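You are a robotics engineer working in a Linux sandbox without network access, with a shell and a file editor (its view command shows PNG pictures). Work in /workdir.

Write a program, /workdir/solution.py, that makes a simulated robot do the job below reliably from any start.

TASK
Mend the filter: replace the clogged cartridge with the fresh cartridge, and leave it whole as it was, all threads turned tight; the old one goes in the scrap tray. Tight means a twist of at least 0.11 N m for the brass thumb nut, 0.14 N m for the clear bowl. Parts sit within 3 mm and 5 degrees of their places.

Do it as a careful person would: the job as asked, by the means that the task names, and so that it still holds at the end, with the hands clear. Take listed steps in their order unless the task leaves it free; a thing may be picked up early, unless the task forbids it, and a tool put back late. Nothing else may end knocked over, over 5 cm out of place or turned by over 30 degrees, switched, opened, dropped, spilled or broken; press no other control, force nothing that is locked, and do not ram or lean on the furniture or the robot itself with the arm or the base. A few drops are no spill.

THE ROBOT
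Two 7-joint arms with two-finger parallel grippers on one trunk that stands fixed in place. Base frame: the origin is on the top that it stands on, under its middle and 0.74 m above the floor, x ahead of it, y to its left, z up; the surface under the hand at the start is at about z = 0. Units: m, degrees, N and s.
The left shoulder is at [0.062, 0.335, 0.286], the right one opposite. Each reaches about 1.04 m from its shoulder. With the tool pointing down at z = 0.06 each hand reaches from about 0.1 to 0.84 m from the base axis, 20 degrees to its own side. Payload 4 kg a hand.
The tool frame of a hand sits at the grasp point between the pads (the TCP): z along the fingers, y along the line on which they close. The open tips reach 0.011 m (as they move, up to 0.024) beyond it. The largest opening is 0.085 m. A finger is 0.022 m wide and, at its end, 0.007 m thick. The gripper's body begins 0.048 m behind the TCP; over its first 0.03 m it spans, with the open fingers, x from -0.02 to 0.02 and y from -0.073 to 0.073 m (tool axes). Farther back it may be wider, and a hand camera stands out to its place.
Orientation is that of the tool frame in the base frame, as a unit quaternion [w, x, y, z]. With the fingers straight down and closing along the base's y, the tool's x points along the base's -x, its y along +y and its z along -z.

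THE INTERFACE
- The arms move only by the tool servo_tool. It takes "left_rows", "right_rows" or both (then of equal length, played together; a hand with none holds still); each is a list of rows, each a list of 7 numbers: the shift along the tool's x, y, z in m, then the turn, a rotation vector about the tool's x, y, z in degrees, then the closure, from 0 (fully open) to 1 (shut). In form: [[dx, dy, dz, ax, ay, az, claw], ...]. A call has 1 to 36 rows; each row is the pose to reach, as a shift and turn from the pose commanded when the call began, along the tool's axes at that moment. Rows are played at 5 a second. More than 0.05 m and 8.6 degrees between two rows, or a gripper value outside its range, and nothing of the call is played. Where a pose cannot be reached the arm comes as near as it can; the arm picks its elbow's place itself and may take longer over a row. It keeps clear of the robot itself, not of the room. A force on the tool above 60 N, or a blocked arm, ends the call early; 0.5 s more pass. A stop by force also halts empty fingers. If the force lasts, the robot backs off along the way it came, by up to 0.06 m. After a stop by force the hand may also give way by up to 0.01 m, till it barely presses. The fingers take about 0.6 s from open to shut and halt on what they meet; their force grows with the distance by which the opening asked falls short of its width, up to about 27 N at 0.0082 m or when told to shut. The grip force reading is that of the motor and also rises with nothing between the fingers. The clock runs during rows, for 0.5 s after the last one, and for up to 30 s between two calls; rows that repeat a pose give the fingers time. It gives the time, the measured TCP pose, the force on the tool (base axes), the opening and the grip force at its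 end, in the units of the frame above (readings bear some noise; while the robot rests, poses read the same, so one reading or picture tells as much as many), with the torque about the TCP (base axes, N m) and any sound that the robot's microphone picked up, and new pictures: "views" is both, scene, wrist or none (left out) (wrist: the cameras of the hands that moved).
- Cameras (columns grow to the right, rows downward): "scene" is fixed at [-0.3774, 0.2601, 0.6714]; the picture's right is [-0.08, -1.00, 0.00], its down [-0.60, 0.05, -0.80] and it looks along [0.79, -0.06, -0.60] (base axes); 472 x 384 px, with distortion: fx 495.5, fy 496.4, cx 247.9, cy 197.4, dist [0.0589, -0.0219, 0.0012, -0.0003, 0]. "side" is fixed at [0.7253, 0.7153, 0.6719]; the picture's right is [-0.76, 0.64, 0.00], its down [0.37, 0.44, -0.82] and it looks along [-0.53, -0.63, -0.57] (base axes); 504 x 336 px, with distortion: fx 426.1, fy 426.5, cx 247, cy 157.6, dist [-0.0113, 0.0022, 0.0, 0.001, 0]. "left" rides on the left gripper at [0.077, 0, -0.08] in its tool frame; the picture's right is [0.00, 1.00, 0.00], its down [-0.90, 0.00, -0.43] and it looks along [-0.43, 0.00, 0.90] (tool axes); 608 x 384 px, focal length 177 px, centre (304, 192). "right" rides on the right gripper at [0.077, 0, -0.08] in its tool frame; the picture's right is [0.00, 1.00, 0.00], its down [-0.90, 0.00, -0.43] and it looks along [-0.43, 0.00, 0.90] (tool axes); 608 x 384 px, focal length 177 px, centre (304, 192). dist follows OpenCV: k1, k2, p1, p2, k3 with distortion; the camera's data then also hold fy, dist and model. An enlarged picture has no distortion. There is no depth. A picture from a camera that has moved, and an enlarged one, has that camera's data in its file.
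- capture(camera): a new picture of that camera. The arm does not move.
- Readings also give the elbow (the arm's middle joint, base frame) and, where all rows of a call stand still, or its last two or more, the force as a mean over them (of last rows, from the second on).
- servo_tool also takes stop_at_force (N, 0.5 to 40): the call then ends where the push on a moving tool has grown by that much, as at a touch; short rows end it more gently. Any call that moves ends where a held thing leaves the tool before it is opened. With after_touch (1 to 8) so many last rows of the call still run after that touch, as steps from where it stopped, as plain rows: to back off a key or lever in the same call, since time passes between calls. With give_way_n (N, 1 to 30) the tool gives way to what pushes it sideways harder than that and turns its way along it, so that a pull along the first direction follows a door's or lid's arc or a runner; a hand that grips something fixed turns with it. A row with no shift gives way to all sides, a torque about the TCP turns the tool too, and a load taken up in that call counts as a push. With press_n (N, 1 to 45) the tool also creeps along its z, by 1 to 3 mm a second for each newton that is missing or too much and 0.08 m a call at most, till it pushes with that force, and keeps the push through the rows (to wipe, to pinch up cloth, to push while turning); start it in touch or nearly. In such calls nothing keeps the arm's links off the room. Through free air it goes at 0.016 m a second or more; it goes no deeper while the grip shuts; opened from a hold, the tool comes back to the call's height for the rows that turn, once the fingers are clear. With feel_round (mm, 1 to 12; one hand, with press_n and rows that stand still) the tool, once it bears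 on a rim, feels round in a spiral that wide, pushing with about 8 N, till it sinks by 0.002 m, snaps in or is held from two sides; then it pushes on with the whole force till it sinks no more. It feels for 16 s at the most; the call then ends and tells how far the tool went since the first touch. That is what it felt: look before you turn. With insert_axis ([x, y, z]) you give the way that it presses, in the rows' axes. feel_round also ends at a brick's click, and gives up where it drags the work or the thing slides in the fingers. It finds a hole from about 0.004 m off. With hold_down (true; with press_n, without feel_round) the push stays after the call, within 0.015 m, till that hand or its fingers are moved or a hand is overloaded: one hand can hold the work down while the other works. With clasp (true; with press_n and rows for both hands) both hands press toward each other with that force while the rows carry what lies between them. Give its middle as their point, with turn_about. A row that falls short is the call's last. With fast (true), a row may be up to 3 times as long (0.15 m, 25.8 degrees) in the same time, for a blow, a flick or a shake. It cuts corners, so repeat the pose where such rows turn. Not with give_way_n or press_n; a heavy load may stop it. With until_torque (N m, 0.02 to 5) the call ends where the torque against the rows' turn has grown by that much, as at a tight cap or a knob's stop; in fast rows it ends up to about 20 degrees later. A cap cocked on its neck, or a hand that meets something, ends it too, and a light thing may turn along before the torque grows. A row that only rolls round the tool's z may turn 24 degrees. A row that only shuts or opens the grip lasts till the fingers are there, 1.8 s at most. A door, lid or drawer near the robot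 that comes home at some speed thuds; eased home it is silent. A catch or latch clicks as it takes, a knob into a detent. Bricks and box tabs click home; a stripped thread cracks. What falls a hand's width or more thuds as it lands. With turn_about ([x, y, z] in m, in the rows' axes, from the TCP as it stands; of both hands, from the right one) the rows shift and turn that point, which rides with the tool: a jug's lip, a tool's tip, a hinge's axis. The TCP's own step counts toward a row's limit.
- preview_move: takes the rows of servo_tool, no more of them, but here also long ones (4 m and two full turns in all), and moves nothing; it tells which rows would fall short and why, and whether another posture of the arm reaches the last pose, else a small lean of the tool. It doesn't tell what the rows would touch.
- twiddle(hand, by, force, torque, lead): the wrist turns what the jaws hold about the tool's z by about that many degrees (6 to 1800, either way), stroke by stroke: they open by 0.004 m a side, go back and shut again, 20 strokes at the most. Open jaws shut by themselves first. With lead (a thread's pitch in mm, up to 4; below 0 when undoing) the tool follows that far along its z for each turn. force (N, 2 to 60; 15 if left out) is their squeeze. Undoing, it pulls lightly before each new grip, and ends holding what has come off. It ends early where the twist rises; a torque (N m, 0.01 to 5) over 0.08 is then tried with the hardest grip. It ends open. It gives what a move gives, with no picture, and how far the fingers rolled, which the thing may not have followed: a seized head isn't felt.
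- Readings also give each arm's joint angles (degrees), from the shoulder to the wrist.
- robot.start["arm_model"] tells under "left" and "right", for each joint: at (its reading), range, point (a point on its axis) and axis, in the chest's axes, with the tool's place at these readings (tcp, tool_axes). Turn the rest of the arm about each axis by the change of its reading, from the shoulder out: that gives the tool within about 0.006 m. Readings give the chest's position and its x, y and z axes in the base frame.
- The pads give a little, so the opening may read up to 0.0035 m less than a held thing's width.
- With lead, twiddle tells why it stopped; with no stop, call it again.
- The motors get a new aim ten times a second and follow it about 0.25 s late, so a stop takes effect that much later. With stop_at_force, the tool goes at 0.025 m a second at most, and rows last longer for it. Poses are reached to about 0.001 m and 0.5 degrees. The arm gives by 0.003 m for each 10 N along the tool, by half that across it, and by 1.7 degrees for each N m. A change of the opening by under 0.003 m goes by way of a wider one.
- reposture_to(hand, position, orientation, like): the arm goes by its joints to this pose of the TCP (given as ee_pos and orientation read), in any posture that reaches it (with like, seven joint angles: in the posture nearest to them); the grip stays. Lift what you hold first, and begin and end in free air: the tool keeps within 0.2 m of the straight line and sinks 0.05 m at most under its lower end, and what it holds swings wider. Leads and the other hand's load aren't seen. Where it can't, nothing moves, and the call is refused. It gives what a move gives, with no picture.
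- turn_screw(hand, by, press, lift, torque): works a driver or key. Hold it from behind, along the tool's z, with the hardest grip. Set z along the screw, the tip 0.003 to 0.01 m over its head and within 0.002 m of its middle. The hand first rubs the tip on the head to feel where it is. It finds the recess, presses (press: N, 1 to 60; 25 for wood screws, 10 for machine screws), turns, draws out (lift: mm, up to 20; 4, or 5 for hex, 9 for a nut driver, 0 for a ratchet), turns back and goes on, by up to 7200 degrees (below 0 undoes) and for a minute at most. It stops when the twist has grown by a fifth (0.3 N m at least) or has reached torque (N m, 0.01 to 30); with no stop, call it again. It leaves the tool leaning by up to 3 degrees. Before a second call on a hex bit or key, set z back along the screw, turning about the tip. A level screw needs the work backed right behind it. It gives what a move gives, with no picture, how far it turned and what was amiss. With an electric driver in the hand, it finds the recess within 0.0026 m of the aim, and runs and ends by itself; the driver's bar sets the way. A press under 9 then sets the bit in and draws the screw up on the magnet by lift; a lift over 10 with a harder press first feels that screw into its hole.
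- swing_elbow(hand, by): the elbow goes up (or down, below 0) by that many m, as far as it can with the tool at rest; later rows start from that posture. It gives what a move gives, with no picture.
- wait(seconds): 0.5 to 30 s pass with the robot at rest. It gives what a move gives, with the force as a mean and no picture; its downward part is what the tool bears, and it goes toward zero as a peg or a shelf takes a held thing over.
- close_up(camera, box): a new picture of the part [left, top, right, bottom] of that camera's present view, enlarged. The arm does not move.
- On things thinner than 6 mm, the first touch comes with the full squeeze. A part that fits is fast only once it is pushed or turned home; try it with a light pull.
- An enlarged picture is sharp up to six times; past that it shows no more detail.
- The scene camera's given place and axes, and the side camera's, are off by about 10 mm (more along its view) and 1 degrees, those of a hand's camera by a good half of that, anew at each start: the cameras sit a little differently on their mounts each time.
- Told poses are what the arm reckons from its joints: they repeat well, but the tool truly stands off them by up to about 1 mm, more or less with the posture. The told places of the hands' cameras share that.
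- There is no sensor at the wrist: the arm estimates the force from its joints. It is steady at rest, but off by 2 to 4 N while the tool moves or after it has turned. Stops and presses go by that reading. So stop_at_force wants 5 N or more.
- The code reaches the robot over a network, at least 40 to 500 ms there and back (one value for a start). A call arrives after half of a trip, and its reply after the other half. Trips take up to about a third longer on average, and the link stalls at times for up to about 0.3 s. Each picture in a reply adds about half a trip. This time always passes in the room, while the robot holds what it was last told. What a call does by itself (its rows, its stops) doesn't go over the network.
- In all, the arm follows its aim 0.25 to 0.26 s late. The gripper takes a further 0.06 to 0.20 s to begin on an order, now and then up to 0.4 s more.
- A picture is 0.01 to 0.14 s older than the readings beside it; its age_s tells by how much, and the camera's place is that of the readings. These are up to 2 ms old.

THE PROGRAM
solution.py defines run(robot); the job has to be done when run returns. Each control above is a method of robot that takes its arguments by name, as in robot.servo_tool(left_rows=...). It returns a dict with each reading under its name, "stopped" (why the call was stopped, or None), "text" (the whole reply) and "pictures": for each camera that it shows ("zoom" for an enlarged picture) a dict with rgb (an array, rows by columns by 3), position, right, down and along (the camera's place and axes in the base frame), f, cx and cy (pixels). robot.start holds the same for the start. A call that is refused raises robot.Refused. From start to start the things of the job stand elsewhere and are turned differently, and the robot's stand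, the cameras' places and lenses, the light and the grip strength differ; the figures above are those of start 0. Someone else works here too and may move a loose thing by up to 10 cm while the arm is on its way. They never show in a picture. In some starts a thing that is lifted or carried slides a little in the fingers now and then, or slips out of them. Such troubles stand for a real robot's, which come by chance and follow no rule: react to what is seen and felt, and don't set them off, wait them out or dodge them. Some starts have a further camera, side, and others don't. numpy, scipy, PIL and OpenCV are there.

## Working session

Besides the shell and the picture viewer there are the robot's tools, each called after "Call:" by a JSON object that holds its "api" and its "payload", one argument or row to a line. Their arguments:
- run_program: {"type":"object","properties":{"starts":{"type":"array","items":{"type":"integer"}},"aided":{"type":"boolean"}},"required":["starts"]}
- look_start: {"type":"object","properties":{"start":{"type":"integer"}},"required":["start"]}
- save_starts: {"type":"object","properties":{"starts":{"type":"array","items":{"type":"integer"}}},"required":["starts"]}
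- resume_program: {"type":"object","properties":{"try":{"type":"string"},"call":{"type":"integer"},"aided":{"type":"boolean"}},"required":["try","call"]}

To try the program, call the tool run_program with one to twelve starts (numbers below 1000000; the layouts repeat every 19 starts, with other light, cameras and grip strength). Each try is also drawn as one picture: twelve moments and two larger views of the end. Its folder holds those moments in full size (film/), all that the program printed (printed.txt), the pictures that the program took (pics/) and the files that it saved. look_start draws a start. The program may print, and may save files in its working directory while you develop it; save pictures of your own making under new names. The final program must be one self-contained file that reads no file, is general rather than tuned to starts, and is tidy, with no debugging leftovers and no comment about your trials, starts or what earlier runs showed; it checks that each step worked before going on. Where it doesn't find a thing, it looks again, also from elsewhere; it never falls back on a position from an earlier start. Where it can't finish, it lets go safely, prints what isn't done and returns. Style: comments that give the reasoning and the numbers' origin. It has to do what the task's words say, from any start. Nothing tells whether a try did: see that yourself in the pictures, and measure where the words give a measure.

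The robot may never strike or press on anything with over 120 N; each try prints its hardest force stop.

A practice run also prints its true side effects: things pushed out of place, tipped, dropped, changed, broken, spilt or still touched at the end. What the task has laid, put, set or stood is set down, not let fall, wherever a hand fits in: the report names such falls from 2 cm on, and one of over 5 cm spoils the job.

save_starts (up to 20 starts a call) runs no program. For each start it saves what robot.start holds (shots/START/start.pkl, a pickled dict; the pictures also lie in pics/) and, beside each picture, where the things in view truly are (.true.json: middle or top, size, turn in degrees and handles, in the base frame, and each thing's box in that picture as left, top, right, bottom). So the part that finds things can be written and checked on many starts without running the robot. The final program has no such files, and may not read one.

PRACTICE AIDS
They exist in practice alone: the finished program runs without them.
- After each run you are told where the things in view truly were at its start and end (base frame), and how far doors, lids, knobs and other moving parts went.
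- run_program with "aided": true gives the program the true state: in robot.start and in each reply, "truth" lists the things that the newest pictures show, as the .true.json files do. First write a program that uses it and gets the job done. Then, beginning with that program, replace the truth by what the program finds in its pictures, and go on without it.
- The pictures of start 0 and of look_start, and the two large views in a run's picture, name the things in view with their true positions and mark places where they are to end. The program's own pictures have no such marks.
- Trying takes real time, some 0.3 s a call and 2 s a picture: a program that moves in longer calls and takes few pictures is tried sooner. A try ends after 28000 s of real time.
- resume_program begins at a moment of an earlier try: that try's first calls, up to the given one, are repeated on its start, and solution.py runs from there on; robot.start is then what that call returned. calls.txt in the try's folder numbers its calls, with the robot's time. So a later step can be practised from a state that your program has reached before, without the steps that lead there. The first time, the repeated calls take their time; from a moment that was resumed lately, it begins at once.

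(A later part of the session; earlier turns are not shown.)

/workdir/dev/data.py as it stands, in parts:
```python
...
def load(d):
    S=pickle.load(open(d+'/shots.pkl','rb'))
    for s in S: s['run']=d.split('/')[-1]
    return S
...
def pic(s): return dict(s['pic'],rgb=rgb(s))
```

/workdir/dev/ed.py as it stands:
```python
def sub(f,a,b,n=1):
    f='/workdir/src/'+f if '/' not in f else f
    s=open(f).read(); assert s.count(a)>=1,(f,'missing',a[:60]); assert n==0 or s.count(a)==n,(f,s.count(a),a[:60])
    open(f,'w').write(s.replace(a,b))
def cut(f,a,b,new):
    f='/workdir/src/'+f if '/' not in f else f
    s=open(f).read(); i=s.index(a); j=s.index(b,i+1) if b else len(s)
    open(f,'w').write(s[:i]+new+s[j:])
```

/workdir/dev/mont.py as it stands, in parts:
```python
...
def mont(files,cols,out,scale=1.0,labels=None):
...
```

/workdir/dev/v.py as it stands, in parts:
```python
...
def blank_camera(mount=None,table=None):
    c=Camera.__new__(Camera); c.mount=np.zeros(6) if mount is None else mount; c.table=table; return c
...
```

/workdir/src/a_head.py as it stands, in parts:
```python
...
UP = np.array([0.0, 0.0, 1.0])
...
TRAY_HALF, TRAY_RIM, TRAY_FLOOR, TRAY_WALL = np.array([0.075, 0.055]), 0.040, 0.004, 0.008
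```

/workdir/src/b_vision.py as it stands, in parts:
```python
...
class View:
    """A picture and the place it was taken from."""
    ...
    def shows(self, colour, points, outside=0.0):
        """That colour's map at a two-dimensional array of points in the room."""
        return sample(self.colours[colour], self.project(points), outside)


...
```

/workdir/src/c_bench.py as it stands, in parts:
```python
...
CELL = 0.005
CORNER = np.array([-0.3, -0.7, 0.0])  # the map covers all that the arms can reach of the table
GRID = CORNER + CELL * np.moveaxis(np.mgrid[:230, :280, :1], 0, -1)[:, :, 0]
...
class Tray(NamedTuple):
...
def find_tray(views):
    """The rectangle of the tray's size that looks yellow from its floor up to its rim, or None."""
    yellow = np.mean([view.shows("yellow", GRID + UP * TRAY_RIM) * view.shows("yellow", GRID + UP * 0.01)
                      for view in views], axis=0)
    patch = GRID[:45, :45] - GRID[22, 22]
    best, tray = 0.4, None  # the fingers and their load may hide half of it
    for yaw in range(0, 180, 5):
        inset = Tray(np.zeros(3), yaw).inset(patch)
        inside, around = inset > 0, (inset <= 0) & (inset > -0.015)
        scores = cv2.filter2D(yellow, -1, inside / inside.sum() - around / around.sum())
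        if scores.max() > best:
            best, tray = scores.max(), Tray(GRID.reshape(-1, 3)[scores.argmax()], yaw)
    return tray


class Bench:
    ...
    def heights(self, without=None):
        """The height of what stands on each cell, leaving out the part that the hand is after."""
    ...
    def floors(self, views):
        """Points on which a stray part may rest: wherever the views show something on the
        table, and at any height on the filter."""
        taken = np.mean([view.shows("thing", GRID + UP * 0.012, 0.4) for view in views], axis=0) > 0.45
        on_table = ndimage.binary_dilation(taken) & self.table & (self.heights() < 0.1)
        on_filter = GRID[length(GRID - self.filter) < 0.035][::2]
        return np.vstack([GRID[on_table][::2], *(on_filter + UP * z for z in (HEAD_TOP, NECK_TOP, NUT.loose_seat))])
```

```bash
cd /workdir; cat src/e_job.py
```

```text
# ------------------------------------------------------------------- the job

ATTEMPTS = 10               # for each step; turning an upside-down nut over alone takes three
STROKE = 2 * MOST_ROLL
SPARE = 0.018               # the fingers open this much wider than a part, where there is room
LEAST_SPARE = 0.008


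def crowding(gap):
    """The cost of a stance that leaves this gap: none from 15 mm on, steep under 2 mm."""
    return ramp(gap, 0.015, 0.002) + np.maximum(0.002 - gap, 0) / 0.002


def resting_lean(skew):
    """The most nearly upright way (0, 90, -90 or 180 degrees of lean) to put down a part that
    sits askew in the fingers. Its lean is its skew less the tool's pitch."""
    leans = 0, 90, -90
    return np.select([np.abs(wrap(skew - lean - np.mean(PITCHES))) <= np.ptp(PITCHES) / 2 + 8 for lean in leans], leans, 180)


class Job:
    def __init__(self, robot):
        # The hand that starts in front of the trunk is the one over the work.
        hands = sorted(("left", "right"), key=lambda hand: abs(robot.start[f"{hand}_ee_pos"][1]))
        self.arm, self.idle_arm = (Arm(robot, hand) for hand in hands)
        self.robot = robot
        self.camera = Camera(self.arm)
        self.bench = Bench()
        self.part = None  # the part being worked on
        self.hold = None  # its pose in the tool frame, while the arm is laden
        self.to_do = [("take off the clear bowl", BOWL, self.put_aside),
                      ("take off the brass thumb nut", NUT, self.put_aside),
                      ("put the clogged cartridge in the scrap tray", CLOGGED, self.put_in_tray),
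                      ("put the fresh cartridge on the filter", FRESH, self.slip_on),
                      ("screw the brass thumb nut tight", NUT, self.screw_on),
                      ("screw the clear bowl tight", BOWL, self.screw_on)]

    def work(self):
        self.persist("move the other arm aside", self.park_idle_arm)
        self.persist("find the filter and the tray", self.survey)
        while self.to_do:
            title, self.part, deliver = self.to_do[0]
            self.persist(title, lambda attempt: self.handle(deliver))
            self.to_do.pop(0)

    def persist(self, title, action):
        for attempt in range(ATTEMPTS):
            try:
                return action(attempt)
            except (Mishap, self.robot.Refused) as trouble:
                print(f"{title}: {trouble}")
        raise Stuck(f"could not {title}")

    def handle(self, deliver):
        if self.arm.laden:  # still held after a mishap: a new grip from the table is the cure
            self.put_aside()
        if self.part not in self.bench.parts:
            self.find()
        if self.part.lead and self.bench.is_on_filter(self.part):
            self.unscrew()
        else:
            self.pick_up()
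        deliver()

    def withdraw(self):
        """Leave nothing in the hand, and the hand well above the work."""
        for action in (self.put_aside, self.lower_and_release):
            try:
                if self.arm.laden:
                    action()
            except (Mishap, Stuck, self.robot.Refused) as trouble:
                print(f"letting go of the {self.part.name}: {trouble}")
        self.rise(self.arm, ALOFT)

    # ---- getting about

    @staticmethod
    def rise(arm, height):
        arm.move(arm.stance.moved(UP * max(height - arm.place[2], 0)))

    def balls(self):
        hand = hand_balls(self.arm.reading("opening"))
        return np.vstack([hand, load_balls(self.part, self.hold)]) if self.arm.laden else hand

    def route(self, goal, room):
        """Straight up, across and straight down, no higher than need be: what slips out of the
        fingers from low down stays near. It passes 12 mm over what is mapped, and always high
        enough to miss a cartridge that someone has moved."""
        path, balls = self.arm.sweep(goal), self.balls()
        heights = np.arange(min(self.arm.place[2], goal.place[2]), 0.45, 0.005)
        trials = path._replace(place=path.place * FLAT + np.outer(heights - 0.012, UP)[:, None])
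        gaps = clearance(room, trials, balls)
        lowest = heights[:, None] + np.min(path.axes[:, 2] @ balls[:, :3].T - balls[:, 3], axis=1)
        fine = (gaps >= np.minimum(gaps[-1], 0.008)) & (lowest > FRESH.height + 0.008)
        z = ndimage.maximum_filter1d(heights[fine.argmax(axis=0)], 5)
        path = path._replace(place=path.place * FLAT + np.outer(z, UP))
        return Stance(*(np.concatenate([field, [end]]) for field, end in zip(path, goal)))

    def travel(self, goal):
        self.arm.move(self.route(goal, self.bench.room()), 0.02 if self.arm.laden else 0.035)
        if abs(self.arm.reading("joint angles")[2]) > 60:
            self.arm.raise_elbow()

    def choose(self, stances, entries, costs):
        """The index of the cheapest stance that the arm can get to by way of its entry."""
        costs = costs + (self.arm.roll(stances) / 200) ** 2
        costs = np.where(self.arm.reaches(stances) & self.arm.reaches(entries), costs, np.inf)
        room = self.bench.room()
        for _ in range(25):
            best = costs.argmin()
            if np.isinf(costs[best]):
                break
            stance, route = stances.select(best), self.route(entries.select(best), room)
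            if self.arm.can_follow(Stance(*(np.concatenate([field, [end]]) for field, end in zip(route, stance)))):
                return best
            costs[(length(stances.place - stance.place) < 0.06) & (np.abs(stances.pitch - stance.pitch) < 5)
                  & (np.abs(wrap(stances.heading - stance.heading)) < 25)] = np.inf
        raise Mishap("the arm cannot get there")

    def over_filter(self):
        """Stand over the filter with the last joint centred and the elbow up."""
        self.travel(self.arm.rolled(self.bench.filter + UP * 0.17, 0))
        self.arm.raise_elbow()

    def park_idle_arm(self, _attempt):
        arm = self.idle_arm
        self.rise(arm, 0.45)
        place = arm.shoulder * FLAT + 0.24 * level(45 * arm.side) + UP * 0.5
        roll = np.clip(-arm.side * arm.reading("joint angles")[6], -MOST_ROLL, MOST_ROLL)
        arm.move(arm.sweep(arm.rolled(place, roll)))

    # ---- looking

    def survey(self, attempt):
        """Find the filter, calibrate the camera on its nut, and map the bench."""
        arm, camera, bench = self.arm, self.camera, self.bench
        self.rise(arm, 0.38)
        views = []
        elsewhere = 0.06 * level(140 * attempt) * (attempt > 0)
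        for x, y, roll in ((0.30, 0.0, 130), (0.25, 0.10, 40), (0.30, 0.0, -50), (0.22, -0.02, -135)):
            place = np.array([x, -arm.side * y, 0.38]) + elsewhere
            arm.move(arm.sweep(arm.rolled(place, -arm.side * roll, pitch=10)))
            views.append(camera.picture())
        camera.learn_table(views)

        # The leaflet has a picture of the nut, so make sure before going down to it.
        nut = find_nut(views)
        arm.move(arm.sweep(arm.rolled(nut * FLAT + UP * ALOFT, arm.side * MOST_ROLL)))
        if fit(NUT, [camera.close_up(nut, 0.05)], Pose(nut, UP), (0.008, 0.008, 0))[0] < SEEN:
            raise Mishap("the nut is not to be seen")

        # Near and far, and off to the sides, to tell a shift of the camera from a turn.
        close_ups = []
        for roll, z, x, y in ((-135, 0.30, 0, 0.05), (-135, 0.16, 0, 0), (-45, 0.16, -0.03, 0.04), (-45, 0.26, 0, 0),
                              (45, 0.16, 0, 0), (45, 0.20, -0.03, -0.05), (135, 0.28, 0, 0), (135, 0.16, 0, 0)):
            stance = arm.rolled(nut * FLAT + UP * z, -arm.side * roll)
            aside = stance.moved(stance.axes @ [x, y, 0])
            arm.move(arm.sweep(aside if length((aside.place - arm.shoulder) * FLAT) > REACH[0] else stance))
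            views.append(camera.picture())
            close_ups.append(camera.close_up(nut, 0.035))
        bench.filter = camera.calibrate(close_ups, nut) * FLAT
        bench.tray = find_tray(views[:4])
        if bench.tray is None:
            raise Mishap("the tray is not to be seen")
        for view in views:
            bench.carve(view)
        bench.parts = {part: part.standing(bench.filter + UP * part.seat) for part in (CLOGGED, NUT, BOWL)}

        blue = np.mean([view.shows("blue", GRID + UP * FRESH.height) for view in views[:4]], axis=0)
        for score, pose in guesses(FRESH, views[:4], GRID[(blue > 0.3) & bench.table], 1, UP[None]):
            if score > SEEN:  # if not, it is searched for when it is needed
                bench.parts[FRESH] = pose

    def circle(self, target):
        """Go to three places aloft that see the target from different sides, about 25 degrees
        off the vertical, and pause at each."""
        offsets = np.arange(-0.3, 0.31, 0.05)
        x, y, heading = combinations(offsets, offsets, np.arange(0, 360, 30))
        places = target * FLAT + np.column_stack([x, y, np.full_like(x, ALOFT)])
        stances = Stance(places, heading, np.zeros_like(x))
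        eyes = (places + 0.077 * level(heading)) * FLAT
        ahead = np.sum((target - places) * level(heading), axis=1)
        costs = 10 * np.abs(length(eyes - target * FLAT) - 0.18)
        costs += crowding(clearance(self.bench.room(), stances, self.balls()) - 0.02)
        costs[np.abs(ahead) > 0.15] = np.inf  # behind the fingers, or out of the picture
        for _ in range(3):
            best = self.choose(stances, stances, costs)
            self.travel(stances.select(best))
            yield
            costs += 3 * ramp(length(eyes - eyes[best]), 0.28, 0)

    def find(self):
        """Look for the part, first round the hand and then farther and farther afield."""
        part, bench = self.part, self.bench
        self.arm.open_to(WIDEST)
        last_seen = self.arm.place * FLAT
        self.rise(self.arm, 0.2)
        for target in (last_seen, *(bench.filter + 0.25 * level(angle) for angle in (-90, 90, 180, 0))):
            views = [self.camera.picture() for _ in self.circle(target)]
            others = [pose.middle for pose in bench.parts.values()]
            for _, guess in guesses(part, views, bench.floors(views), 4):
                if all(length(guess.middle - other) > 0.02 for other in others) and self.inspect(guess):
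                    return
        raise Stuck(f"the {part.name} is nowhere to be seen")

    def inspect(self, guess):
        """Look at a likely place from three sides; if the part is there, note how it lies."""
        part = self.part
        views = [self.camera.close_up(guess.middle, part.height / 2 + 0.04) for _ in self.circle(guess.middle)]
        steps = np.linspace(-1, 1, 13) * max(part.height * 0.6, 0.015)
        foot = guess.middle - UP * part.depth(guess.axis)
        floors = foot + np.column_stack(combinations(steps, steps, [0, 0.01]))
        starts = [found for axis in RESTING_AXES for found in guesses(part, views, floors, 1, axis[None])]
        fits = [fit(part, views, start, (0.003, 0.003, 0.003), (10, 10, 10))
                for _, start in sorted(starts, key=lambda found: -found[0])[:5]]
        score, pose = max(fits, key=lambda found: found[0], default=(0, None))
        if score < SEEN:
            return False
        middle, axis = pose
        if part.reversible and axis[2] < 0:
            axis = -axis
        self.bench.parts[part] = Pose(middle, axis)
        return True

    def confirm(self, within):
        """See that the part still is where it was; returns by how little it is off."""
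        part = self.part
        before = self.bench.parts.pop(part)
        view = self.camera.close_up(before.middle, part.height / 2 + 0.03)
        score, pose = fit(part, [view], before, (0.005, 0.005, 0))
        if score < SEEN:
            raise Mishap("it is no longer where it was")
        self.bench.parts[part] = pose
        if length(pose.middle - before.middle) > within:
            raise Mishap("it is not quite where it was")
        return pose.middle - before.middle

    def held_pose(self):
        return Pose(self.arm.place + self.arm.axes @ self.hold.middle, self.arm.axes @ self.hold.axis)

    @property
    def skew(self):
        """How far the held part's top leans from the wrist toward the camera."""
        return np.degrees(np.arctan2(self.hold.axis[0], -self.hold.axis[2]))

    def check_hold(self):
        """See whether the part has slid in the fingers. One view tells depth less well than the
        grip was aimed, so a new pose is believed only where it matches clearly better."""
        part, arm, pose = self.part, self.arm, self.held_pose()
        view = self.camera.close_up(pose.middle, part.height / 2 + 0.02)
        fits = [fit(part, [view], pose, (0.002 * wide, 0.0005, 0.003 * wide), (0, 5 * wide, 0), arm.axes)
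                for wide in (1, 3)]
        score, seen = max(fits, key=lambda found: found[0])
        match = matcher(part, [view], pose.middle, part.width / 20)
        if score > SEEN and match(*seen)[0] > 1.25 * match(*pose)[0]:
            self.hold = Pose((seen.middle - arm.place) @ arm.axes * [1, 0, 1], seen.axis @ arm.axes)

    def check_home(self):
        """See from above that the part sits on the filter's axis at the height of its seat."""
        part = self.part
        home = part.standing(self.bench.filter + UP * part.seat)
        self.over_filter()
        score, pose = fit(part, [self.camera.close_up(home.middle, 0.045)], home, (0.0004, 0.0004, 0.004))
        if score < SEEN or abs(pose.middle[2] - home.middle[2]) > 0.004:
            del self.bench.parts[part]
            raise Mishap("it is not seen on its seat")

    # ---- taking hold

    def grip(self):
        part, arm = self.part, self.arm
        pose = self.bench.parts.pop(part)
        arm.open_to(0)
        if abs(arm.reading("opening") - part.width) > 0.005:  # the pads give by up to 3.5 mm
            arm.open_to(part.width + SPARE)
            raise Mishap("the fingers did not close on it")
        # Closing centres the part between the pads and squares it to them.
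        middle, axis = np.array([pose.middle - arm.place, pose.axis]) @ arm.axes * [1, 0, 1]
        self.hold = Pose(middle, axis / length(axis))
        arm.laden = True

    def release(self, spare=SPARE):
        self.bench.parts[self.part] = self.held_pose()
        self.arm.laden = False
        self.arm.open_to(self.part.width + spare)

    def plan_grasp(self):
        """The stance to grip the part in and the opening to come with. Along its axis is best;
        failing that, a grip from which it can be put down more nearly upright."""
        part = self.part
        middle, axis = self.bench.parts[part]
        heading, pitch, end = combinations(bearing(axis) + np.arange(0, 360, 10), np.arange(PITCHES[0], PITCHES[1] + 1, 5),
                                           [1, -1] if part.reversible else [1])
        axes = np.outer(end, axis)
        stances = Stance(middle + part.pinch * axes, heading, pitch).backed(part.ahead)
        floor = max(middle[2] - part.depth(axis), 0)
        too_low = floor + 0.003 + tip_depth(part.width, pitch) - stances.place[:, 2]
        stances = stances.moved(np.outer(np.maximum(too_low, 0), UP))

        room, balls = self.bench.room(without=part), hand_balls(part.width + LEAST_SPARE)
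        gaps = np.min([clearance(room, stances.backed(back), balls) for back in (0, 0.02, 0.05, 0.08)], axis=0)
        skew = wrap(np.degrees(np.arctan2(np.sum(axes * level(heading), axis=1), axes[:, 2])) + pitch)
        askance = np.abs(level(heading + 90) @ axis)  # the sine of its angle to the pads
        costs = crowding(gaps) + 10 * askance + 2 * ramp(np.abs(skew), 0, 5) + np.abs(pitch) / 100
        costs += np.abs(resting_lean(skew)) / 45 + np.abs(self.setting_pitch(skew) - wrap(skew - resting_lean(skew))) / 10
        costs[(askance > 0.3) | (gaps < -0.015)] = np.inf
        best = self.choose(stances, stances.backed(0.08), costs)
        self.bench.parts[part] = Pose(middle, axes[best])
        return stances.select(best), part.width + np.clip(LEAST_SPARE + 2 * gaps[best] - 0.006, LEAST_SPARE, SPARE)

    @staticmethod
    def setting_pitch(skew):
        return np.clip(wrap(skew - resting_lean(skew)), *PITCHES)

    def pick_up(self):
        arm = self.arm
        stance, opening = self.plan_grasp()
        self.travel(stance.backed(0.08))
        arm.open_to(opening)
        stance = stance.moved(self.confirm(0.006))
        # Someone may move it while the hand comes, so look again with the tips just short of it.
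        arm.creep(stance.backed(self.part.width * 0.7 + 0.012))
        stance = stance.moved(self.confirm(0.003))
        try:
            arm.creep(stance)
        except Mishap:
            del self.bench.parts[self.part]
            arm.move(arm.stance.backed(0.04))
            raise
        arm.settle(stance)
        self.grip()

    # ---- putting down

    def carrying(self, middles, heading, pitch):
        """The stances that bring the held part's middle to those places."""
        stances = Stance(middles, heading, pitch)
        return stances.moved(-stances.axes @ self.hold.middle)

    def resting_on(self, floors, heading, pitch):
        """The stances in which the held part, or else a fingertip, just touches the floor points."""
        stances = self.carrying(floors, heading, pitch)
        rise = np.maximum(self.part.depth(stances.axes @ self.hold.axis),
                          floors[..., 2] + tip_depth(self.part.width, pitch) - stances.place[..., 2])
        return stances.moved(np.multiply.outer(rise, UP))

    def touch_down(self, floor, heading, pitch):
        """Lower the part till it bears; says whether that was at the height of the floor point."""
        stance = self.resting_on(floor, heading, pitch)
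        touched = self.arm.follow(stance.moved(UP * 0.012), 0.005, stop_at_force=GUARD)
        touched = touched or self.arm.follow(stance.moved(-UP * 0.012), 0.002, stop_at_force=6)
        return bool(touched) and self.arm.place[2] - stance.place[2] < 0.004

    def let_go(self):
        self.release()
        self.arm.move(self.arm.stance.backed(self.part.width * 0.7 + 0.03), 0.015)

    def lower_and_release(self):
        self.arm.follow(self.arm.stance.moved(-UP * self.arm.place[2]), 0.004, stop_at_force=6)
        self.let_go()

    def plan_spot(self):
        """A bare place near the filter with room to put the part down and to take it again."""
        part, bench, room = self.part, self.bench, self.bench.room()
        spots = GRID[::3, ::3].reshape(-1, 3)
        margins = np.minimum(room(spots), -bench.tray.inset(spots)) - max(part.width, part.height) / 2
        usable = (margins > 0.005) & (length(spots - bench.filter) < 0.35) & (spots[:, 0] > 0.08)
        spots, margins = spots[usable], margins[usable]
        costs = 6 * length(spots - bench.filter) + 2 * ramp(margins, 0.045, 0.005)
        for pose in bench.parts.values():  # leave room for the hand at the other parts too
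            costs += 2 * ramp(length(spots - pose.middle * FLAT), 0.12, 0.06)

        index, heading = combinations(np.arange(len(spots)), np.arange(0, 360, 20))
        pitch = np.full(len(index), self.setting_pitch(self.skew))
        stances = self.resting_on(spots[index], heading, pitch)
        next_pitch = {0: 0, 90: PITCHES[0]}.get(int(resting_lean(self.skew)), PITCHES[1])
        again = stances._replace(pitch=np.full(len(index), next_pitch))
        balls = hand_balls(part.width + SPARE)
        costs = costs[index] + sum(crowding(clearance(room, s, balls) - 0.01) for s in (stances, again))
        costs[~(self.arm.reaches(again) & self.arm.reaches(again.backed(0.08)) & self.arm.reaches(stances.backed(0.08)))] = np.inf
        best = self.choose(stances, stances.moved(UP * 0.06), costs)
        return spots[index[best]], stances.select(best)

    def put_aside(self):
        part = self.part
        spot, stance = self.plan_spot()
        self.travel(stance.moved(UP * 0.06))
        skew = self.skew
        self.check_hold()
        if abs(wrap(self.skew - skew)) > 15:
            raise Mishap("it has turned in the fingers")
        if not self.touch_down(spot, stance.heading, self.setting_pitch(self.skew)):
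            self.bench.bad_spots.append(spot)
            raise Mishap("it did not come to rest on the table")
        lean = np.radians(resting_lean(self.skew))
        axis = np.cos(lean) * UP + np.sin(lean) * level(stance.heading)
        self.let_go()
        self.bench.parts[part] = Pose(self.bench.parts[part].middle * FLAT + UP * part.depth(axis), axis)
        self.confirm(0.015)

    def look_for_tray(self):
        """The tray is loose, so it is looked for anew whenever it matters."""
        tray = find_tray([self.camera.picture()])
        tray = tray or find_tray([self.camera.picture() for _ in self.circle(self.bench.tray.middle)])
        if tray is None:
            raise Mishap("the tray is not to be seen")
        self.bench.tray = tray

    def plan_tray_spot(self):
        """Upright in the tray's middle if the arm reaches that; else off the middle, leaning or lying."""
        tray = self.bench.tray
        along, heading, lean = combinations(np.linspace(-0.03, 0.03, 5), np.arange(0, 360, 15),
                                            [0, -10, 10, -20, 20, -30, 30, -90, 90])
        spots = tray.middle + np.outer(along, level(tray.yaw)) + UP * TRAY_FLOOR
        pitch = wrap(self.skew - lean)
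        stances = self.resting_on(spots, heading, pitch)
        balls = np.vstack([hand_balls(self.part.width + SPARE), load_balls(self.part, self.hold)])
        costs = crowding(clearance(self.bench.room(), stances, balls)) + 20 * np.abs(along) + np.sqrt(np.abs(lean) / 10)
        costs[(pitch < PITCHES[0]) | (pitch > PITCHES[1])] = np.inf
        best = self.choose(stances, stances.moved(UP * 0.06), costs)
        return spots[best], stances.select(best)

    def put_in_tray(self):
        bench = self.bench
        inside = TRAY_WALL + self.part.width / 2
        for _ in range(4):
            spot, stance = self.plan_tray_spot()
            self.travel(stance.moved(UP * 0.06))
            self.look_for_tray()
            if bench.tray.inset(spot) < inside + 0.012 or self.arm.place[2] > stance.place[2] + 0.07:
                continue
            self.check_hold()
            landed = self.touch_down(spot, stance.heading, stance.pitch)
            bench.tray = find_tray([self.camera.picture()]) or bench.tray
            if landed and bench.tray.inset(spot) > inside - CELL:
                break
        else:
            raise Mishap("it did not come to rest in the tray")
        self.let_go()
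        self.rise(self.arm, 0.16)
        # Standing or lying, a cartridge shows 100 square mm (four cells) or more of its blue caps.
        view = self.camera.picture()
        bench.tray = find_tray([view]) or bench.tray
        if np.sum(view.shows("blue", GRID + UP * TRAY_RIM)[bench.tray.inset(GRID) > 0]) < 3:
            del bench.parts[self.part]
            raise Mishap("it is not seen in the tray")

    # ---- work on the filter

    def on_axis(self, foot, roll):
        """The stance for gripping the part when it stands on the filter with its foot that high."""
        part = self.part
        return self.arm.rolled(self.bench.filter + UP * (foot + part.height / 2 + part.pinch + part.ahead), roll)

    def regrip(self, foot, roll):
        """Open, roll round the part and take it again squarely."""
        self.release()
        self.bench.parts[self.part] = self.part.standing(self.bench.filter + UP * foot)
        self.arm.spin(self.arm.roll(self.arm.stance) - roll)
        self.arm.settle(self.on_axis(foot, roll), within=0.0008)
        self.grip()

    def comes_off(self):
        """Pull by 4 mm. A free part follows; a thread holds it, and the arm gives at about 10 N."""
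        before = self.arm.place[2]
        self.arm.servo([[0, 0, -0.004, 0, 0, 0]])
        if self.arm.place[2] - before > 0.002:
            return True
        self.arm.servo([[0, 0, 0.004, 0, 0, 0]])
        return False

    def unscrew(self):
        """Undo the part in long strokes, rising with its thread, and end holding it."""
        part, arm = self.part, self.arm
        foot = self.bench.parts[part].middle[2] - part.height / 2
        self.over_filter()
        arm.open_to(part.width + SPARE)
        arm.spin(MOST_ROLL)
        arm.creep(self.on_axis(foot, -MOST_ROLL))
        arm.settle(self.on_axis(foot, -MOST_ROLL))
        self.grip()
        for _ in range(int(part.turns * 360 / STROKE) + 5):  # some to spare, should the pads slip
            arm.spin(-STROKE, part.lead)
            foot += part.lead * STROKE / 360
            if foot > part.loose_seat + part.lead / 10 and self.comes_off():
                return
            foot = min(foot, part.loose_seat)
            self.regrip(foot, -MOST_ROLL)
        self.release()
        raise Mishap("it does not come off its thread")

    def lower_onto_filter(self):
        """Bring the part down the filter's axis till it bears on its seat or its thread."""
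        part, arm = self.part, self.arm

        def at(foot):
            stance = self.on_axis(foot, MOST_ROLL)._replace(place=self.bench.filter + UP * foot)
            return stance.moved(-stance.axes @ (self.hold.middle - self.hold.axis * part.height / 2))

        def too_high():
            return arm.place[2] - at(part.loose_seat).place[2]

        def check_square():
            slid = self.hold.middle - [0, 0, part.pinch + part.ahead]
            if abs(self.skew) > 4 or length(slid) > 0.005:
                raise Mishap("it needs a squarer grip")

        above = NUT.seat + NUT.height + 0.008
        check_square()
        self.travel(at(above))
        self.check_hold()
        check_square()
        arm.settle(at(above))
        if part is BOWL:  # it has 6 mm of play round the cartridge, and meets the neck only far down
            arm.creep(at(NECK_TOP + 0.008))
            arm.settle(at(NECK_TOP + 0.008))
        arm.follow(at(part.loose_seat - 0.008), 0.003, stop_at_force=8)
        arm.servo(np.zeros((6, 6)), press_n=8)
        if too_high() > 0.0018:  # on the stud's tip or the neck's rim it stands 4 mm high or more
            arm.servo(np.zeros((6, 6)), press_n=8, feel_round=4)
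        if too_high() > 0.003:
            raise Mishap("it does not go down onto the filter")

    def slip_on(self):
        self.lower_onto_filter()
        self.let_go()
        self.check_home()

    def screw_on(self):
        part, arm = self.part, self.arm
        self.lower_onto_filter()
        # A light push during the first stroke makes the thread take. The part is let go of
        # only once a pull has shown that it did.
        arm.spin(STROKE, about=self.hold.middle * FLAT, step=15, press_n=5)
        arm.servo([[0, 0, -0.001, 0, 0, 0]])
        if self.comes_off():
            raise Mishap("its thread did not take")
        # Own strokes cannot feel the twist, so they end a quarter turn short of tight.
        left = part.turns * 360 - STROKE
        while left > 90:
            stroke = min(STROKE, left - 90)
            self.regrip(part.seat + part.lead * left / 360, MOST_ROLL)
            arm.spin(stroke, part.lead)
            left -= stroke
        self.regrip(part.seat + part.lead * left / 360, 60)
        self.release()
        self.tighten()
        self.bench.parts[part] = part.standing(self.bench.filter + UP * part.seat)
        if part is NUT:
            self.check_home()

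    def tighten(self):
        """Turn to the torque until a further try meets it again with next to no turn."""
        part, arm = self.part, self.arm
        turned = []
        for _ in range(5):
            arm.reply = self.robot.twiddle(hand=arm.hand, by=540, lead=1000 * part.lead, force=25, torque=part.torque)
            turned.append(abs(arm.reply["fingers rolled"]))
            tight = "torque asked for" in (arm.reply["stopped"] or "") and turned[-1] < 15
            if tight:
                break
        arm.open_to(part.width + SPARE)
        if not tight:
            raise Mishap("it does not get tight")
        if sum(turned) < 15:
            raise Mishap("its thread bound before it was home")


def run(robot):
    job = Job(robot)
    try:
        job.work()
        print("The filter is mended: fresh cartridge in, nut and bowl tight, old cartridge in the tray.")
    except Stuck as reason:
        print(f"Stopped: {reason}. Not done: {'; '.join(title for title, _, _ in job.to_do)}.")
    finally:
        job.withdraw()
```

```bash
cd /workdir; cat dev/spy.py dev/build.sh dev/v.py dev/ed.py dev/t_survey.py dev/last.sh dev/data.py dev/mont.py
```

```text
# ---- development harness (not part of the final program) ----
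import pickle as _pickle, traceback as _tb, sys as _sys
class Spy:
    def __init__(s, robot):
        s._r = robot; s.start = robot.start; s.Refused = robot.Refused; s.n = 0; s.shots = []; s.T = {}; s.last = robot.start; s.hand = 'right'
        s.log = open('log.txt', 'w'); s._truth(robot.start); s.tag = ''
    def _truth(s, r):
        s.T.update({t['name']: t for t in r.get('truth', []) if 'centre' in t})
    def __getattr__(s, name):
        f = getattr(s._r, name)
        def g(**k):
            r = f(**k); s.n += 1; s._truth(r)
            h = k.get('hand') or ('left' if 'left_rows' in k else 'right' if 'right_rows' in k else s.hand); s.hand = h
            where = '>'.join(x.name for x in _tb.extract_stack()[:-1] if x.filename == g.__code__.co_filename and x.name not in ('run', '_run', 'servo', 'follow', '<listcomp>'))
            extra = ' | '.join(l for l in r['text'].split('\n') if not l.startswith(('left_', 'right_', 'chest', 'time_s', 'left joints', 'right joints')) and 'of its own' not in l)
            extra = extra.replace("the force on the tool changed by as much as was asked; the commanded pose now lies on the row's line, as far along as the tool got", 'TOUCH')
            opts = {a: b for a, b in k.items() if not a.endswith('_rows') and a not in ('hand', 'box', 'camera')}
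            line = f"{s.n} {where} {name if name != 'servo_tool' else len(k.get(h + '_rows'))} {opts or ''}"
            if h + '_ee_pos' in r:
                s.last = r; w, x, y, z = r[h + '_orientation']; R = Rotation.from_quat([x, y, z, w]).as_matrix()
                line += f" t={r['time_s']} p={r[h + '_ee_pos']} hd={(np.degrees(np.arctan2(R[1, 1], R[0, 1])) + 270) % 360 - 180:.0f} tilt={np.degrees(np.arccos(min(1, -R[2, 2]))):.1f} F={r[h + '_force']} o={r[h + '_opening']} gf={r[h + '_finger_force']} q={[round(v) for v in r[h + '_joint angles']]} el={[round(v, 2) for v in r[h + '_elbow']]}"
            print(line, extra, file=s.log, flush=True)
            for c, p in r.get('pictures', {}).items():
                q = {a: b for a, b in p.items() if a != 'rgb'}; q['png'] = cv2.imencode('.png', p['rgb'])[1].tobytes()
                s.shots.append(dict(n=s.n, cam=k.get('camera', c), zoom=c == 'zoom', pic=q, where=where, tag=s.tag, truth=dict(s.T), hand=h,
                                    read={a: b for a, b in s.last.items() if a.startswith(('left_', 'right_', 'time'))}))
            return r
        return g
_run = run
def run(robot):
    s = Spy(robot)
    import builtins
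    def pr(*a, **k):
        if 'file' not in k: builtins.print('##', *a, file=s.log, flush=True)
        builtins.print(*a, **k)
    globals()['print'] = pr
    try:
        _run(s)
    except Exception:
        print(_tb.format_exc())
    finally:
        _pickle.dump(s.shots, open('shots.pkl', 'wb')); s.log.close()
        builtins.print(' ' * 2600)
#!/bin/bash
# build.sh [extra harness files...] : final program + harness
cd /workdir; cat src/[a-z]_*.py "$@" > solution.py; python3 -m pyflakes solution.py 2>/dev/null; python3 -m py_compile solution.py && wc -l solution.py
import sys,time,glob; sys.path.insert(0,'/workdir/dev')
from data import *
for f in sorted(glob.glob('/workdir/src/[a-z]_*.py')): exec(compile(open(f).read(),f,'exec'))
np.set_printoptions(precision=2,suppress=True,linewidth=200)
PARTS={p.name:p for p in (NUT,BOWL,FRESH,CLOGGED)}
def blank_camera(mount=None,table=None):
    c=Camera.__new__(Camera); c.mount=np.zeros(6) if mount is None else mount; c.table=table; return c
def draw(view,part,pose,im=None,col=(0,0,255)):
    im=view.rgb[...,::-1].copy() if im is None else im
    for d in part.drums:
        o=outline(view,d,pose.middle[None],pose.axis[None])[0]
        cv2.polylines(im,[np.clip(o*16,-1e6,1e6).astype('i4')],True,col,1,cv2.LINE_AA,4)
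    return im
def tool(s):
    h=s['hand']; w,x,y,z=s['read'][h+'_orientation']; return np.array(s['read'][h+'_ee_pos']),Rotation.from_quat([x,y,z,w]).as_matrix()
def sub(f,a,b,n=1):
    f='/workdir/src/'+f if '/' not in f else f
    s=open(f).read(); assert s.count(a)>=1,(f,'missing',a[:60]); assert n==0 or s.count(a)==n,(f,s.count(a),a[:60])
    open(f,'w').write(s.replace(a,b))
def cut(f,a,b,new):
    f='/workdir/src/'+f if '/' not in f else f
    s=open(f).read(); i=s.index(a); j=s.index(b,i+1) if b else len(s)
    open(f,'w').write(s[:i]+new+s[j:])
from v import *
ims=[];lab=[]; out={}
for d in sorted(glob.glob('runs/01[12]*')):
    S=load(d); c=blank_camera(); V=[View(pic(s),c) for s in S[:20] if not s['zoom']]; Z=[View(pic(s),c) for s in S[:20] if s['zoom']]
    T=S[5]['truth']; t=time.time(); c.learn_table(V[:4]); views=V[:4]
    nut=find_nut(views); print(d[-7:],'nut %.1f'%(1000*length(nut-T[NUT.name]['centre'])),end=' ')
    b=Bench(); b.filter=c.calibrate(Z,nut)*FLAT; b.tray=find_tray(views); out[d]=c.mount,c.table
    print('tray',(b.tray.middle-T['scrap tray']['centre'])[:2]*1000,b.tray.yaw,end=' ')
    for v in V: b.carve(v)
    b.parts = {part: part.standing(b.filter + UP * part.seat) for part in (CLOGGED, NUT, BOWL)}
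    blue = np.mean([view.shows("blue", GRID + UP * FRESH.height) for view in views], axis=0)
    for sc,p in guesses(FRESH, views, GRID[(blue >.3) & b.table], 2, UP[None])[::-1]:
        print('fresh %.1f %.2f'%(1000*length(p.middle-T[FRESH.name]['centre']),sc),end=' ')
    b.parts[FRESH]=p; print('%.1fs'%(time.time()-t),end=' '); t=time.time(); H=b.heights(FRESH); b.room(); t=time.time(); b.room(); print('%.2fs'%(time.time()-t))
    im=cv2.applyColorMap((np.sqrt(np.minimum(H,.27)/.27)*255).astype('u1'),cv2.COLORMAP_TURBO); im[H==0]=255; im[H>1]=0
    ims.append(im[::-1,::-1].copy()); lab.append(d[-7:])
    for s in S:
        if not s['zoom'] and s['tag'] in('hand:clogged cartridge:carried','hand:clogged cartridge:low','hand:clogged cartridge:down','put:clogged cartridge'):
            v=View(pic(s),c); tr=find_tray([v]); print('      ',s['tag'][-7:],tr and ((tr.middle-T['scrap tray']['centre'])[:2]*1000,tr.yaw),'%.1f'%np.sum(v.shows("blue", GRID + UP * TRAY_RIM)[b.tray.inset(GRID) > 0]),end='')
    print()
    sv=[s for s in S if s['tag']=='survey'][4:]
    if sv:
        name=[l for l in open(d+'/printed.txt') if l.startswith('LOST')][0][5:].split(' {')[0]; P=PARTS[name]; W=[View(pic(s),c) for s in sv][:3]; t=time.time()
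        b.parts={}; fl=b.floors(W)
        print('    LOST',name,len(W),len(fl),[(round(1000*length(g.middle-sv[-1]['truth'][name]['centre'])),round(float(matcher(P,W,g.middle,.005)(*g)[0]),2),g.axis) for _,g in guesses(P,W,fl,4)],'%.1fs'%(time.time()-t))
mont(ims,4,'pics/m.png',1.7,lab); pickle.dump(out,open('dev/cams.pkl','wb'))
#!/bin/bash
d=$(ls -d /workdir/runs/* | tail -${1:-1} | head -1); echo $d; cut -c1-${2:-420} $d/printed.txt | grep -v '^\[\]' | sed 's/np.float64//g; s/  */ /g; s/the force on the tool changed by as much as was asked.*/TOUCH/'; tail -1 $d/calls.txt; date
import pickle,cv2,numpy as np,glob,sys
sys.path.insert(0,'/workdir/dev')
from mont import mont
def load(d):
    S=pickle.load(open(d+'/shots.pkl','rb'))
    for s in S: s['run']=d.split('/')[-1]
    return S
def rgb(s): return cv2.imdecode(np.frombuffer(s['pic']['png'],'u1'),1)
def pic(s): return dict(s['pic'],rgb=rgb(s))
import sys,cv2,numpy as np
def mont(files,cols,out,scale=1.0,labels=None):
    ims=[cv2.imread(f) if isinstance(f,str) else f for f in files]
    ims=[cv2.resize(i,None,fx=scale,fy=scale,interpolation=cv2.INTER_AREA if scale<1 else cv2.INTER_CUBIC) for i in ims]
    h=max(i.shape[0] for i in ims);w=max(i.shape[1] for i in ims)
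    rows=(len(ims)+cols-1)//cols
    M=np.zeros((rows*h,cols*w,3),np.uint8)
    for k,i in enumerate(ims):
        r,c=divmod(k,cols);M[r*h:r*h+i.shape[0],c*w:c*w+i.shape[1]]=i
        t=labels[k] if labels else (files[k][-28:] if isinstance(files[k],str) else str(k))
        cv2.putText(M,t,(c*w+3,r*h+14),0,0.45,(0,0,255),1)
    cv2.imwrite(out,M)
if __name__=='__main__':
    mont(sys.argv[4:],int(sys.argv[2]),sys.argv[1],float(sys.argv[3]))
```

```bash
cd /workdir; cat > dev/t_tray.py <<'E'
from v import *
cams=pickle.load(open('dev/cams.pkl','rb')); ims=[];lab=[]
for d in sorted(glob.glob('runs/01[12]*'))[:12]:
    S=load(d); c=blank_camera(*cams[d]); V=[View(pic(s),c) for s in S[:20] if not s['zoom']][:4]
    T=S[5]['truth']['scrap tray']; 
    yellow = np.mean([view.shows("yellow", GRID + UP * TRAY_RIM) * view.shows("yellow", GRID + UP * 0.01) for view in V], axis=0)
    tr=find_tray(V); print(d[-7:],T,tr)
    i,j=np.rint((np.array(T['centre'])-CORNER)[:2]/CELL).astype(int)
    ims.append(cv2.cvtColor(np.uint8(yellow[i-30:i+30,j-30:j+30]*255),cv2.COLOR_GRAY2BGR)); lab.append(d[-7:])
mont(ims,6,'pics/m.png',3,lab)
E
python3 dev/t_tray.py
```

```text
_start5 {'name': 'scrap tray', 'centre': [0.315, 0.36, 0.02], 'size': [0.15, 0.11, 0.04], 'yaw': -90.0, 'tilt': 0, 'foot_top_z': [0.0, 0.04]} Tray(middle=array([0.32, 0.36, 0.  ]), yaw=85)
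_start9 {'name': 'scrap tray', 'centre': [0.215, 0.16, 0.02], 'size': [0.15, 0.11, 0.04], 'yaw': -90.0, 'tilt': 0, 'foot_top_z': [0.0, 0.04]} Tray(middle=array([0.21, 0.19, 0.  ]), yaw=0)
_start1 {'name': 'scrap tray', 'centre': [0.407, 0.244, 0.02], 'size': [0.15, 0.11, 0.04], 'yaw': -135.0, 'tilt': 0, 'foot_top_z': [0.0, 0.04]} Tray(middle=array([0.4 , 0.25, 0.  ]), yaw=45)
start10 {'name': 'scrap tray', 'centre': [0.315, 0.36, 0.02], 'size': [0.15, 0.11, 0.04], 'yaw': -90.0, 'tilt': 0, 'foot_top_z': [0.0, 0.04]} Tray(middle=array([0.32, 0.36, 0.  ]), yaw=85)
start12 {'name': 'scrap tray', 'centre': [0.407, 0.244, 0.02], 'size': [0.15, 0.11, 0.04], 'yaw': -135.0, 'tilt': 0, 'foot_top_z': [0.0, 0.04]} Tray(middle=array([0.41, 0.25, 0.  ]), yaw=45)
start13 {'name': 'scrap tray', 'centre': [0.407, 0.244, 0.02], 'size': [0.15, 0.11, 0.04], 'yaw': -135.0, 'tilt': 0, 'foot_top_z': [0.0, 0.04]} Tray(middle=array([0.41, 0.24, 0.  ]), yaw=45)
start15 {'name': 'scrap tray', 'centre': [0.315, 0.36, 0.02], 'size': [0.15, 0.11, 0.04], 'yaw': -90.0, 'tilt': 0, 'foot_top_z': [0.0, 0.04]} Tray(middle=array([0.32, 0.36, 0.  ]), yaw=85)
start17 {'name': 'scrap tray', 'centre': [0.215, 0.16, 0.02], 'size': [0.15, 0.11, 0.04], 'yaw': -90.0, 'tilt': 0, 'foot_top_z': [0.0, 0.04]} Tray(middle=array([0.21, 0.19, 0.  ]), yaw=0)
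_start2 {'name': 'scrap tray', 'centre': [0.215, 0.36, 0.02], 'size': [0.15, 0.11, 0.04], 'yaw': -90.0, 'tilt': 0, 'foot_top_z': [0.0, 0.04]} Tray(middle=array([0.22, 0.36, 0.  ]), yaw=85)
_start3 {'name': 'scrap tray', 'centre': [0.407, 0.244, 0.02], 'size': [0.15, 0.11, 0.04], 'yaw': -135.0, 'tilt': 0, 'foot_top_z': [0.0, 0.04]} Tray(middle=array([0.4 , 0.25, 0.  ]), yaw=45)
_start7 {'name': 'scrap tray', 'centre': [0.407, 0.244, 0.02], 'size': [0.15, 0.11, 0.04], 'yaw': -135.0, 'tilt': 0, 'foot_top_z': [0.0, 0.04]} Tray(middle=array([0.4 , 0.25, 0.  ]), yaw=45)
_start8 {'name': 'scrap tray', 'centre': [0.315, 0.36, 0.02], 'size': [0.15, 0.11, 0.04], 'yaw': -90.0, 'tilt': 0, 'foot_top_z': [0.0, 0.04]} Tray(middle=array([0.32, 0.36, 0.  ]), yaw=85)
```

View /workdir/pics/m.png

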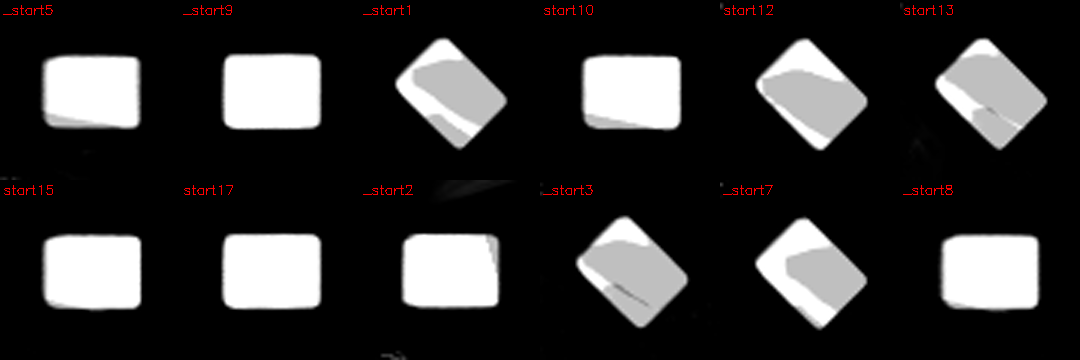

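```bash
cd /workdir; python3 - <<'E'
import sys; sys.path.insert(0,'dev')
from ed import *
cut('c_bench.py','    patch = GRID[:45, :45]','        if scores.max() > best:','''    patch = GRID[:51, :51] - GRID[25, 25]
    best, tray = 0.4, None  # the fingers and their load may hide half of it
    for yaw in range(0, 180, 5):
        # Blur spreads the yellow by about 4 mm, so the pattern's edge is soft and lies that far out.
        inset = Tray(np.zeros(3), yaw).inset(patch) + 0.004
        pattern = np.clip(inset / 0.015, -1, 1) * (inset > -0.02)
        scores = cv2.filter2D(yellow, -1, pattern / pattern[pattern > 0].sum())
''')
E
python3 dev/t_survey.py 2>&1 | cut -c1-330
```

```text
_start5 nut 2.5 tray [0. 0.] 90 fresh 176.8 0.24 fresh 2.2 0.67 7.2s 0.10s
       carried (array([0., 0.]), 90) 3.2       dge:low (array([0., 5.]), 90) 62.0       ge:down (array([0., 5.]), 90) 45.6       rtridge (array([0., 0.]), 90) 38.2
_start9 nut 2.4 tray [0. 0.] 90 fresh 237.7 0.27 fresh 2.8 0.55 6.5s 0.10s

    LOST brass thumb nut 3 2512 [(7, 0.63, array([-0., -0., -1.])), (349, 0.42, array([ 0.5 , -0.87,  0.  ])), (305, 0.33, array([-0., -1.,  0.])), (242, 0.33, array([0., 0., 1.]))] 7.2s
_start1 nut 2.0 tray [-2. -4.] 45 fresh 143.4 0.29 fresh 1.4 0.61 6.3s 0.10s
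       carried (array([3., 1.]), 50) 1.9       dge:low (array([3., 6.]), 45) 73.3       ge:down (array([8., 6.]), 50) 51.7       rtridge (array([-2.,  1.]), 45) 38.2
start10 nut 0.0 tray [0. 0.] 90 fresh 75.8 0.26 fresh 1.0 0.62 6.5s 0.10s
       carried (array([0., 0.]), 90) 4.6       dge:low (array([0., 5.]), 90) 67.0       ge:down (array([0., 5.]), 90) 52.0       rtridge (array([0., 0.]), 90) 39.3
    LOST brass thumb nut 3 2207 [(2, 0.7, array([0., 0., 1.])), (452, 0.39, array([-0.5 , -0.87,  0.  ])), (312, 0.35, array([0., 0., 1.])), (468, 0.35, array([ 0.5 , -0.87,  0.  ]))] 6.4s
start12 nut 2.2 tray [3. 1.] 45 fresh 230.5 0.28 fresh 0.0 0.59 6.3s 0.10s
       carried (array([-2., -4.]), 45) 3.0       dge:low (array([8., 6.]), 45) 61.4       ge:down (array([8., 6.]), 45) 45.9       rtridge (array([-2.,  1.]), 45) 38.1
start13 nut 1.7 tray [3. 1.] 45 fresh 191.1 0.24 fresh 4.2 0.54 6.4s 0.10s
       carried (array([-2., -4.]), 45) 1.8       dge:low (array([3., 6.]), 45) 66.1       ge:down (array([3., 6.]), 40) 53.0       rtridge (array([-2.,  1.]), 45) 39.4
start15 nut 0.4 tray [0. 0.] 90 fresh 178.4 0.25 fresh 1.4 0.72 6.4s 0.09s
       carried (array([0., 5.]), 90) 4.6       dge:low (array([0., 5.]), 90) 64.4       ge:down (array([0., 5.]), 90) 47.9       rtridge (array([0., 0.]), 90) 38.7
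start17 nut 1.6 tray [0. 0.] 90 fresh 188.2 0.31 fresh 3.2 0.54 5.6s 0.09s
       carried (array([0., 0.]), 90) 2.2       dge:low (array([0., 0.]), 90) 5.1       ge:down (array([5., 0.]), 85) 38.2       rtridge (array([0., 0.]), 90) 39.0
    LOST fresh cartridge 3 2460 [(5, 0.43, array([-0.5 , -0.87,  0.  ])), (192, 0.33, array([0., 1., 0.])), (417, 0.31, array([-0., -0., -1.])), (243, 0.28, array([ 0.87, -0.5 ,  0.  ]))] 3.4s
_start2 nut 1.5 tray [0. 0.] 90 fresh 77.2 0.29 fresh 2.0 0.52 5.7s 0.09s
       carried (array([0., 5.]), 90) 3.7       dge:low (array([ 0., 10.]), 90) 58.0       ge:down (array([ 0., 10.]), 90) 51.7       rtridge (array([0., 0.]), 90) 39.4
_start3 nut 3.9 tray [-2.  1.] 45 fresh 213.6 0.30 fresh 2.0 0.53 6.0s 0.07s

    LOST brass thumb nut 3 2703 [(4, 0.55, array([-0., -0., -1.])), (237, 0.34, array([0., 0., 1.])), (261, 0.34, array([0., 0., 1.])), (405, 0.33, array([-0.5 , -0.87,  0.  ]))] 5.9s
_start7 nut 1.4 tray [-2. -4.] 45 fresh 227.8 0.28 fresh 2.2 0.54 6.2s 0.08s
       carried (array([3., 6.]), 50) 5.1       dge:low (array([3., 6.]), 45) 72.8       ge:down (array([3., 6.]), 50) 53.5       rtridge (array([-2.,  1.]), 45) 38.5
_start8 nut 3.9 tray [0. 0.] 90 fresh 215.1 0.25 fresh 2.0 0.65 6.0s 0.09s

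    LOST brass thumb nut 3 2113 [(6, 0.6, array([-0., -0., -1.])), (459, 0.39, array([-0.5 , -0.87,  0.  ])), (477, 0.37, array([ 0.5 , -0.87,  0.  ])), (327, 0.33, array([0., 0., 1.]))] 5.9s
```

```bash
cd /workdir; python3 - <<'E'
import sys; sys.path.insert(0,'dev')
from ed import *
sub('c_bench.py','''        on_table = ndimage.binary_dilation(taken) & self.table & (self.heights() < 0.1)
''','''        on_table = ndimage.binary_dilation(taken) & self.table & (self.heights() < 0.1)
        on_table &= np.abs(self.tray.inset(GRID) - CELL) > 0.015  # the tray's corners look like brass
''')
sub('/workdir/dev/spy.py','''    globals()['print'] = pr
''','''    globals()['print'] = pr; globals()['_spy'] = s
    _fit = fit
    def logged_fit(part, views, guess, *a, **k):
        score, pose = _fit(part, views, guess, *a, **k); t = s.T.get(part.name)
        builtins.print(f"   FIT {_tb.extract_stack()[-2].name} {part.name} {score:.2f} at {np.round(pose.middle, 4)} ax {np.round(pose.axis, 2)} moved {np.round(1000 * (pose.middle - guess.middle), 1)}",
                       f"ERR {np.round(1000 * (pose.middle - t['centre']), 1)} tilt {t.get('tilt')}" if t else '', file=s.log, flush=True)
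        return score, pose
    globals()['fit'] = logged_fit
    if '_hook' in globals(): _hook(s)
''')
E
dev/build.sh dev/spy.py
```

```text
1325 solution.py
```

Call:
{"api": "run_program", "payload": {
  "starts": [0,2],
  "aided": true
}}

```text
start 0: the program ran to its end; ended at 550 s after 269 calls; force stops 0; side effects: none; picture: runs/013_start0/film.png
truly, at the start (base frame, m): fresh cartridge middle [0.086, 0.113, 0.026], turned -34.0 degrees; brass thumb nut middle [0.223, 0.074, 0.106], turned -135.0 degrees; clear bowl middle [0.223, 0.074, 0.087], turned -135.0 degrees; clogged cartridge middle [0.223, 0.074, 0.072], turned -135.0 degrees; scrap tray top [0.407, 0.244, 0.004], turned -135.0 degrees; leaflet middle [0.424, -0.057, 0.133], turned -148.0 degrees; scrap tray middle [0.407, 0.244, 0.02], turned -135.0 degrees
truly, at the end (base frame, m): fresh cartridge middle [0.224, 0.075, 0.072], turned 9.0 degrees; brass thumb nut middle [0.223, 0.074, 0.106], turned 112.0 degrees; clear bowl middle [0.223, 0.074, 0.087], turned -49.0 degrees; clogged cartridge middle [0.41, 0.245, 0.03], turned -94.0 degrees; scrap tray top [0.407, 0.244, 0.004], turned -135.0 degrees; leaflet middle [0.424, -0.057, 0.133], turned -148.0 degrees; scrap tray middle [0.407, 0.244, 0.02], turned -135.0 degrees

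start 2: the program ran to its end; ended at 660 s after 306 calls; force stops 0; side effects: none; picture: runs/013_start2/film.png
truly, at the start (base frame, m): fresh cartridge middle [0.212, 0.01, 0.026], turned -160.0 degrees; brass thumb nut middle [0.205, 0.11, 0.106], turned -90.0 degrees; clear bowl middle [0.205, 0.11, 0.087], turned -90.0 degrees; clogged cartridge middle [0.205, 0.11, 0.072], turned -90.0 degrees; scrap tray top [0.215, 0.36, 0.004], turned -90.0 degrees; leaflet middle [0.471, 0.089, 0.133], turned -77.0 degrees; scrap tray middle [0.215, 0.36, 0.02], turned -90.0 degrees
truly, at the end (base frame, m): fresh cartridge middle [0.205, 0.111, 0.072], turned -22.0 degrees; brass thumb nut middle [0.205, 0.11, 0.106], turned 142.0 degrees; clear bowl middle [0.205, 0.11, 0.087], turned 12.0 degrees; clogged cartridge middle [0.211, 0.345, 0.03], turned -86.0 degrees; scrap tray top [0.215, 0.36, 0.004], turned -90.0 degrees; leaflet middle [0.471, 0.089, 0.133], turned -77.0 degrees; scrap tray middle [0.215, 0.36, 0.02], turned -90.0 degrees
```

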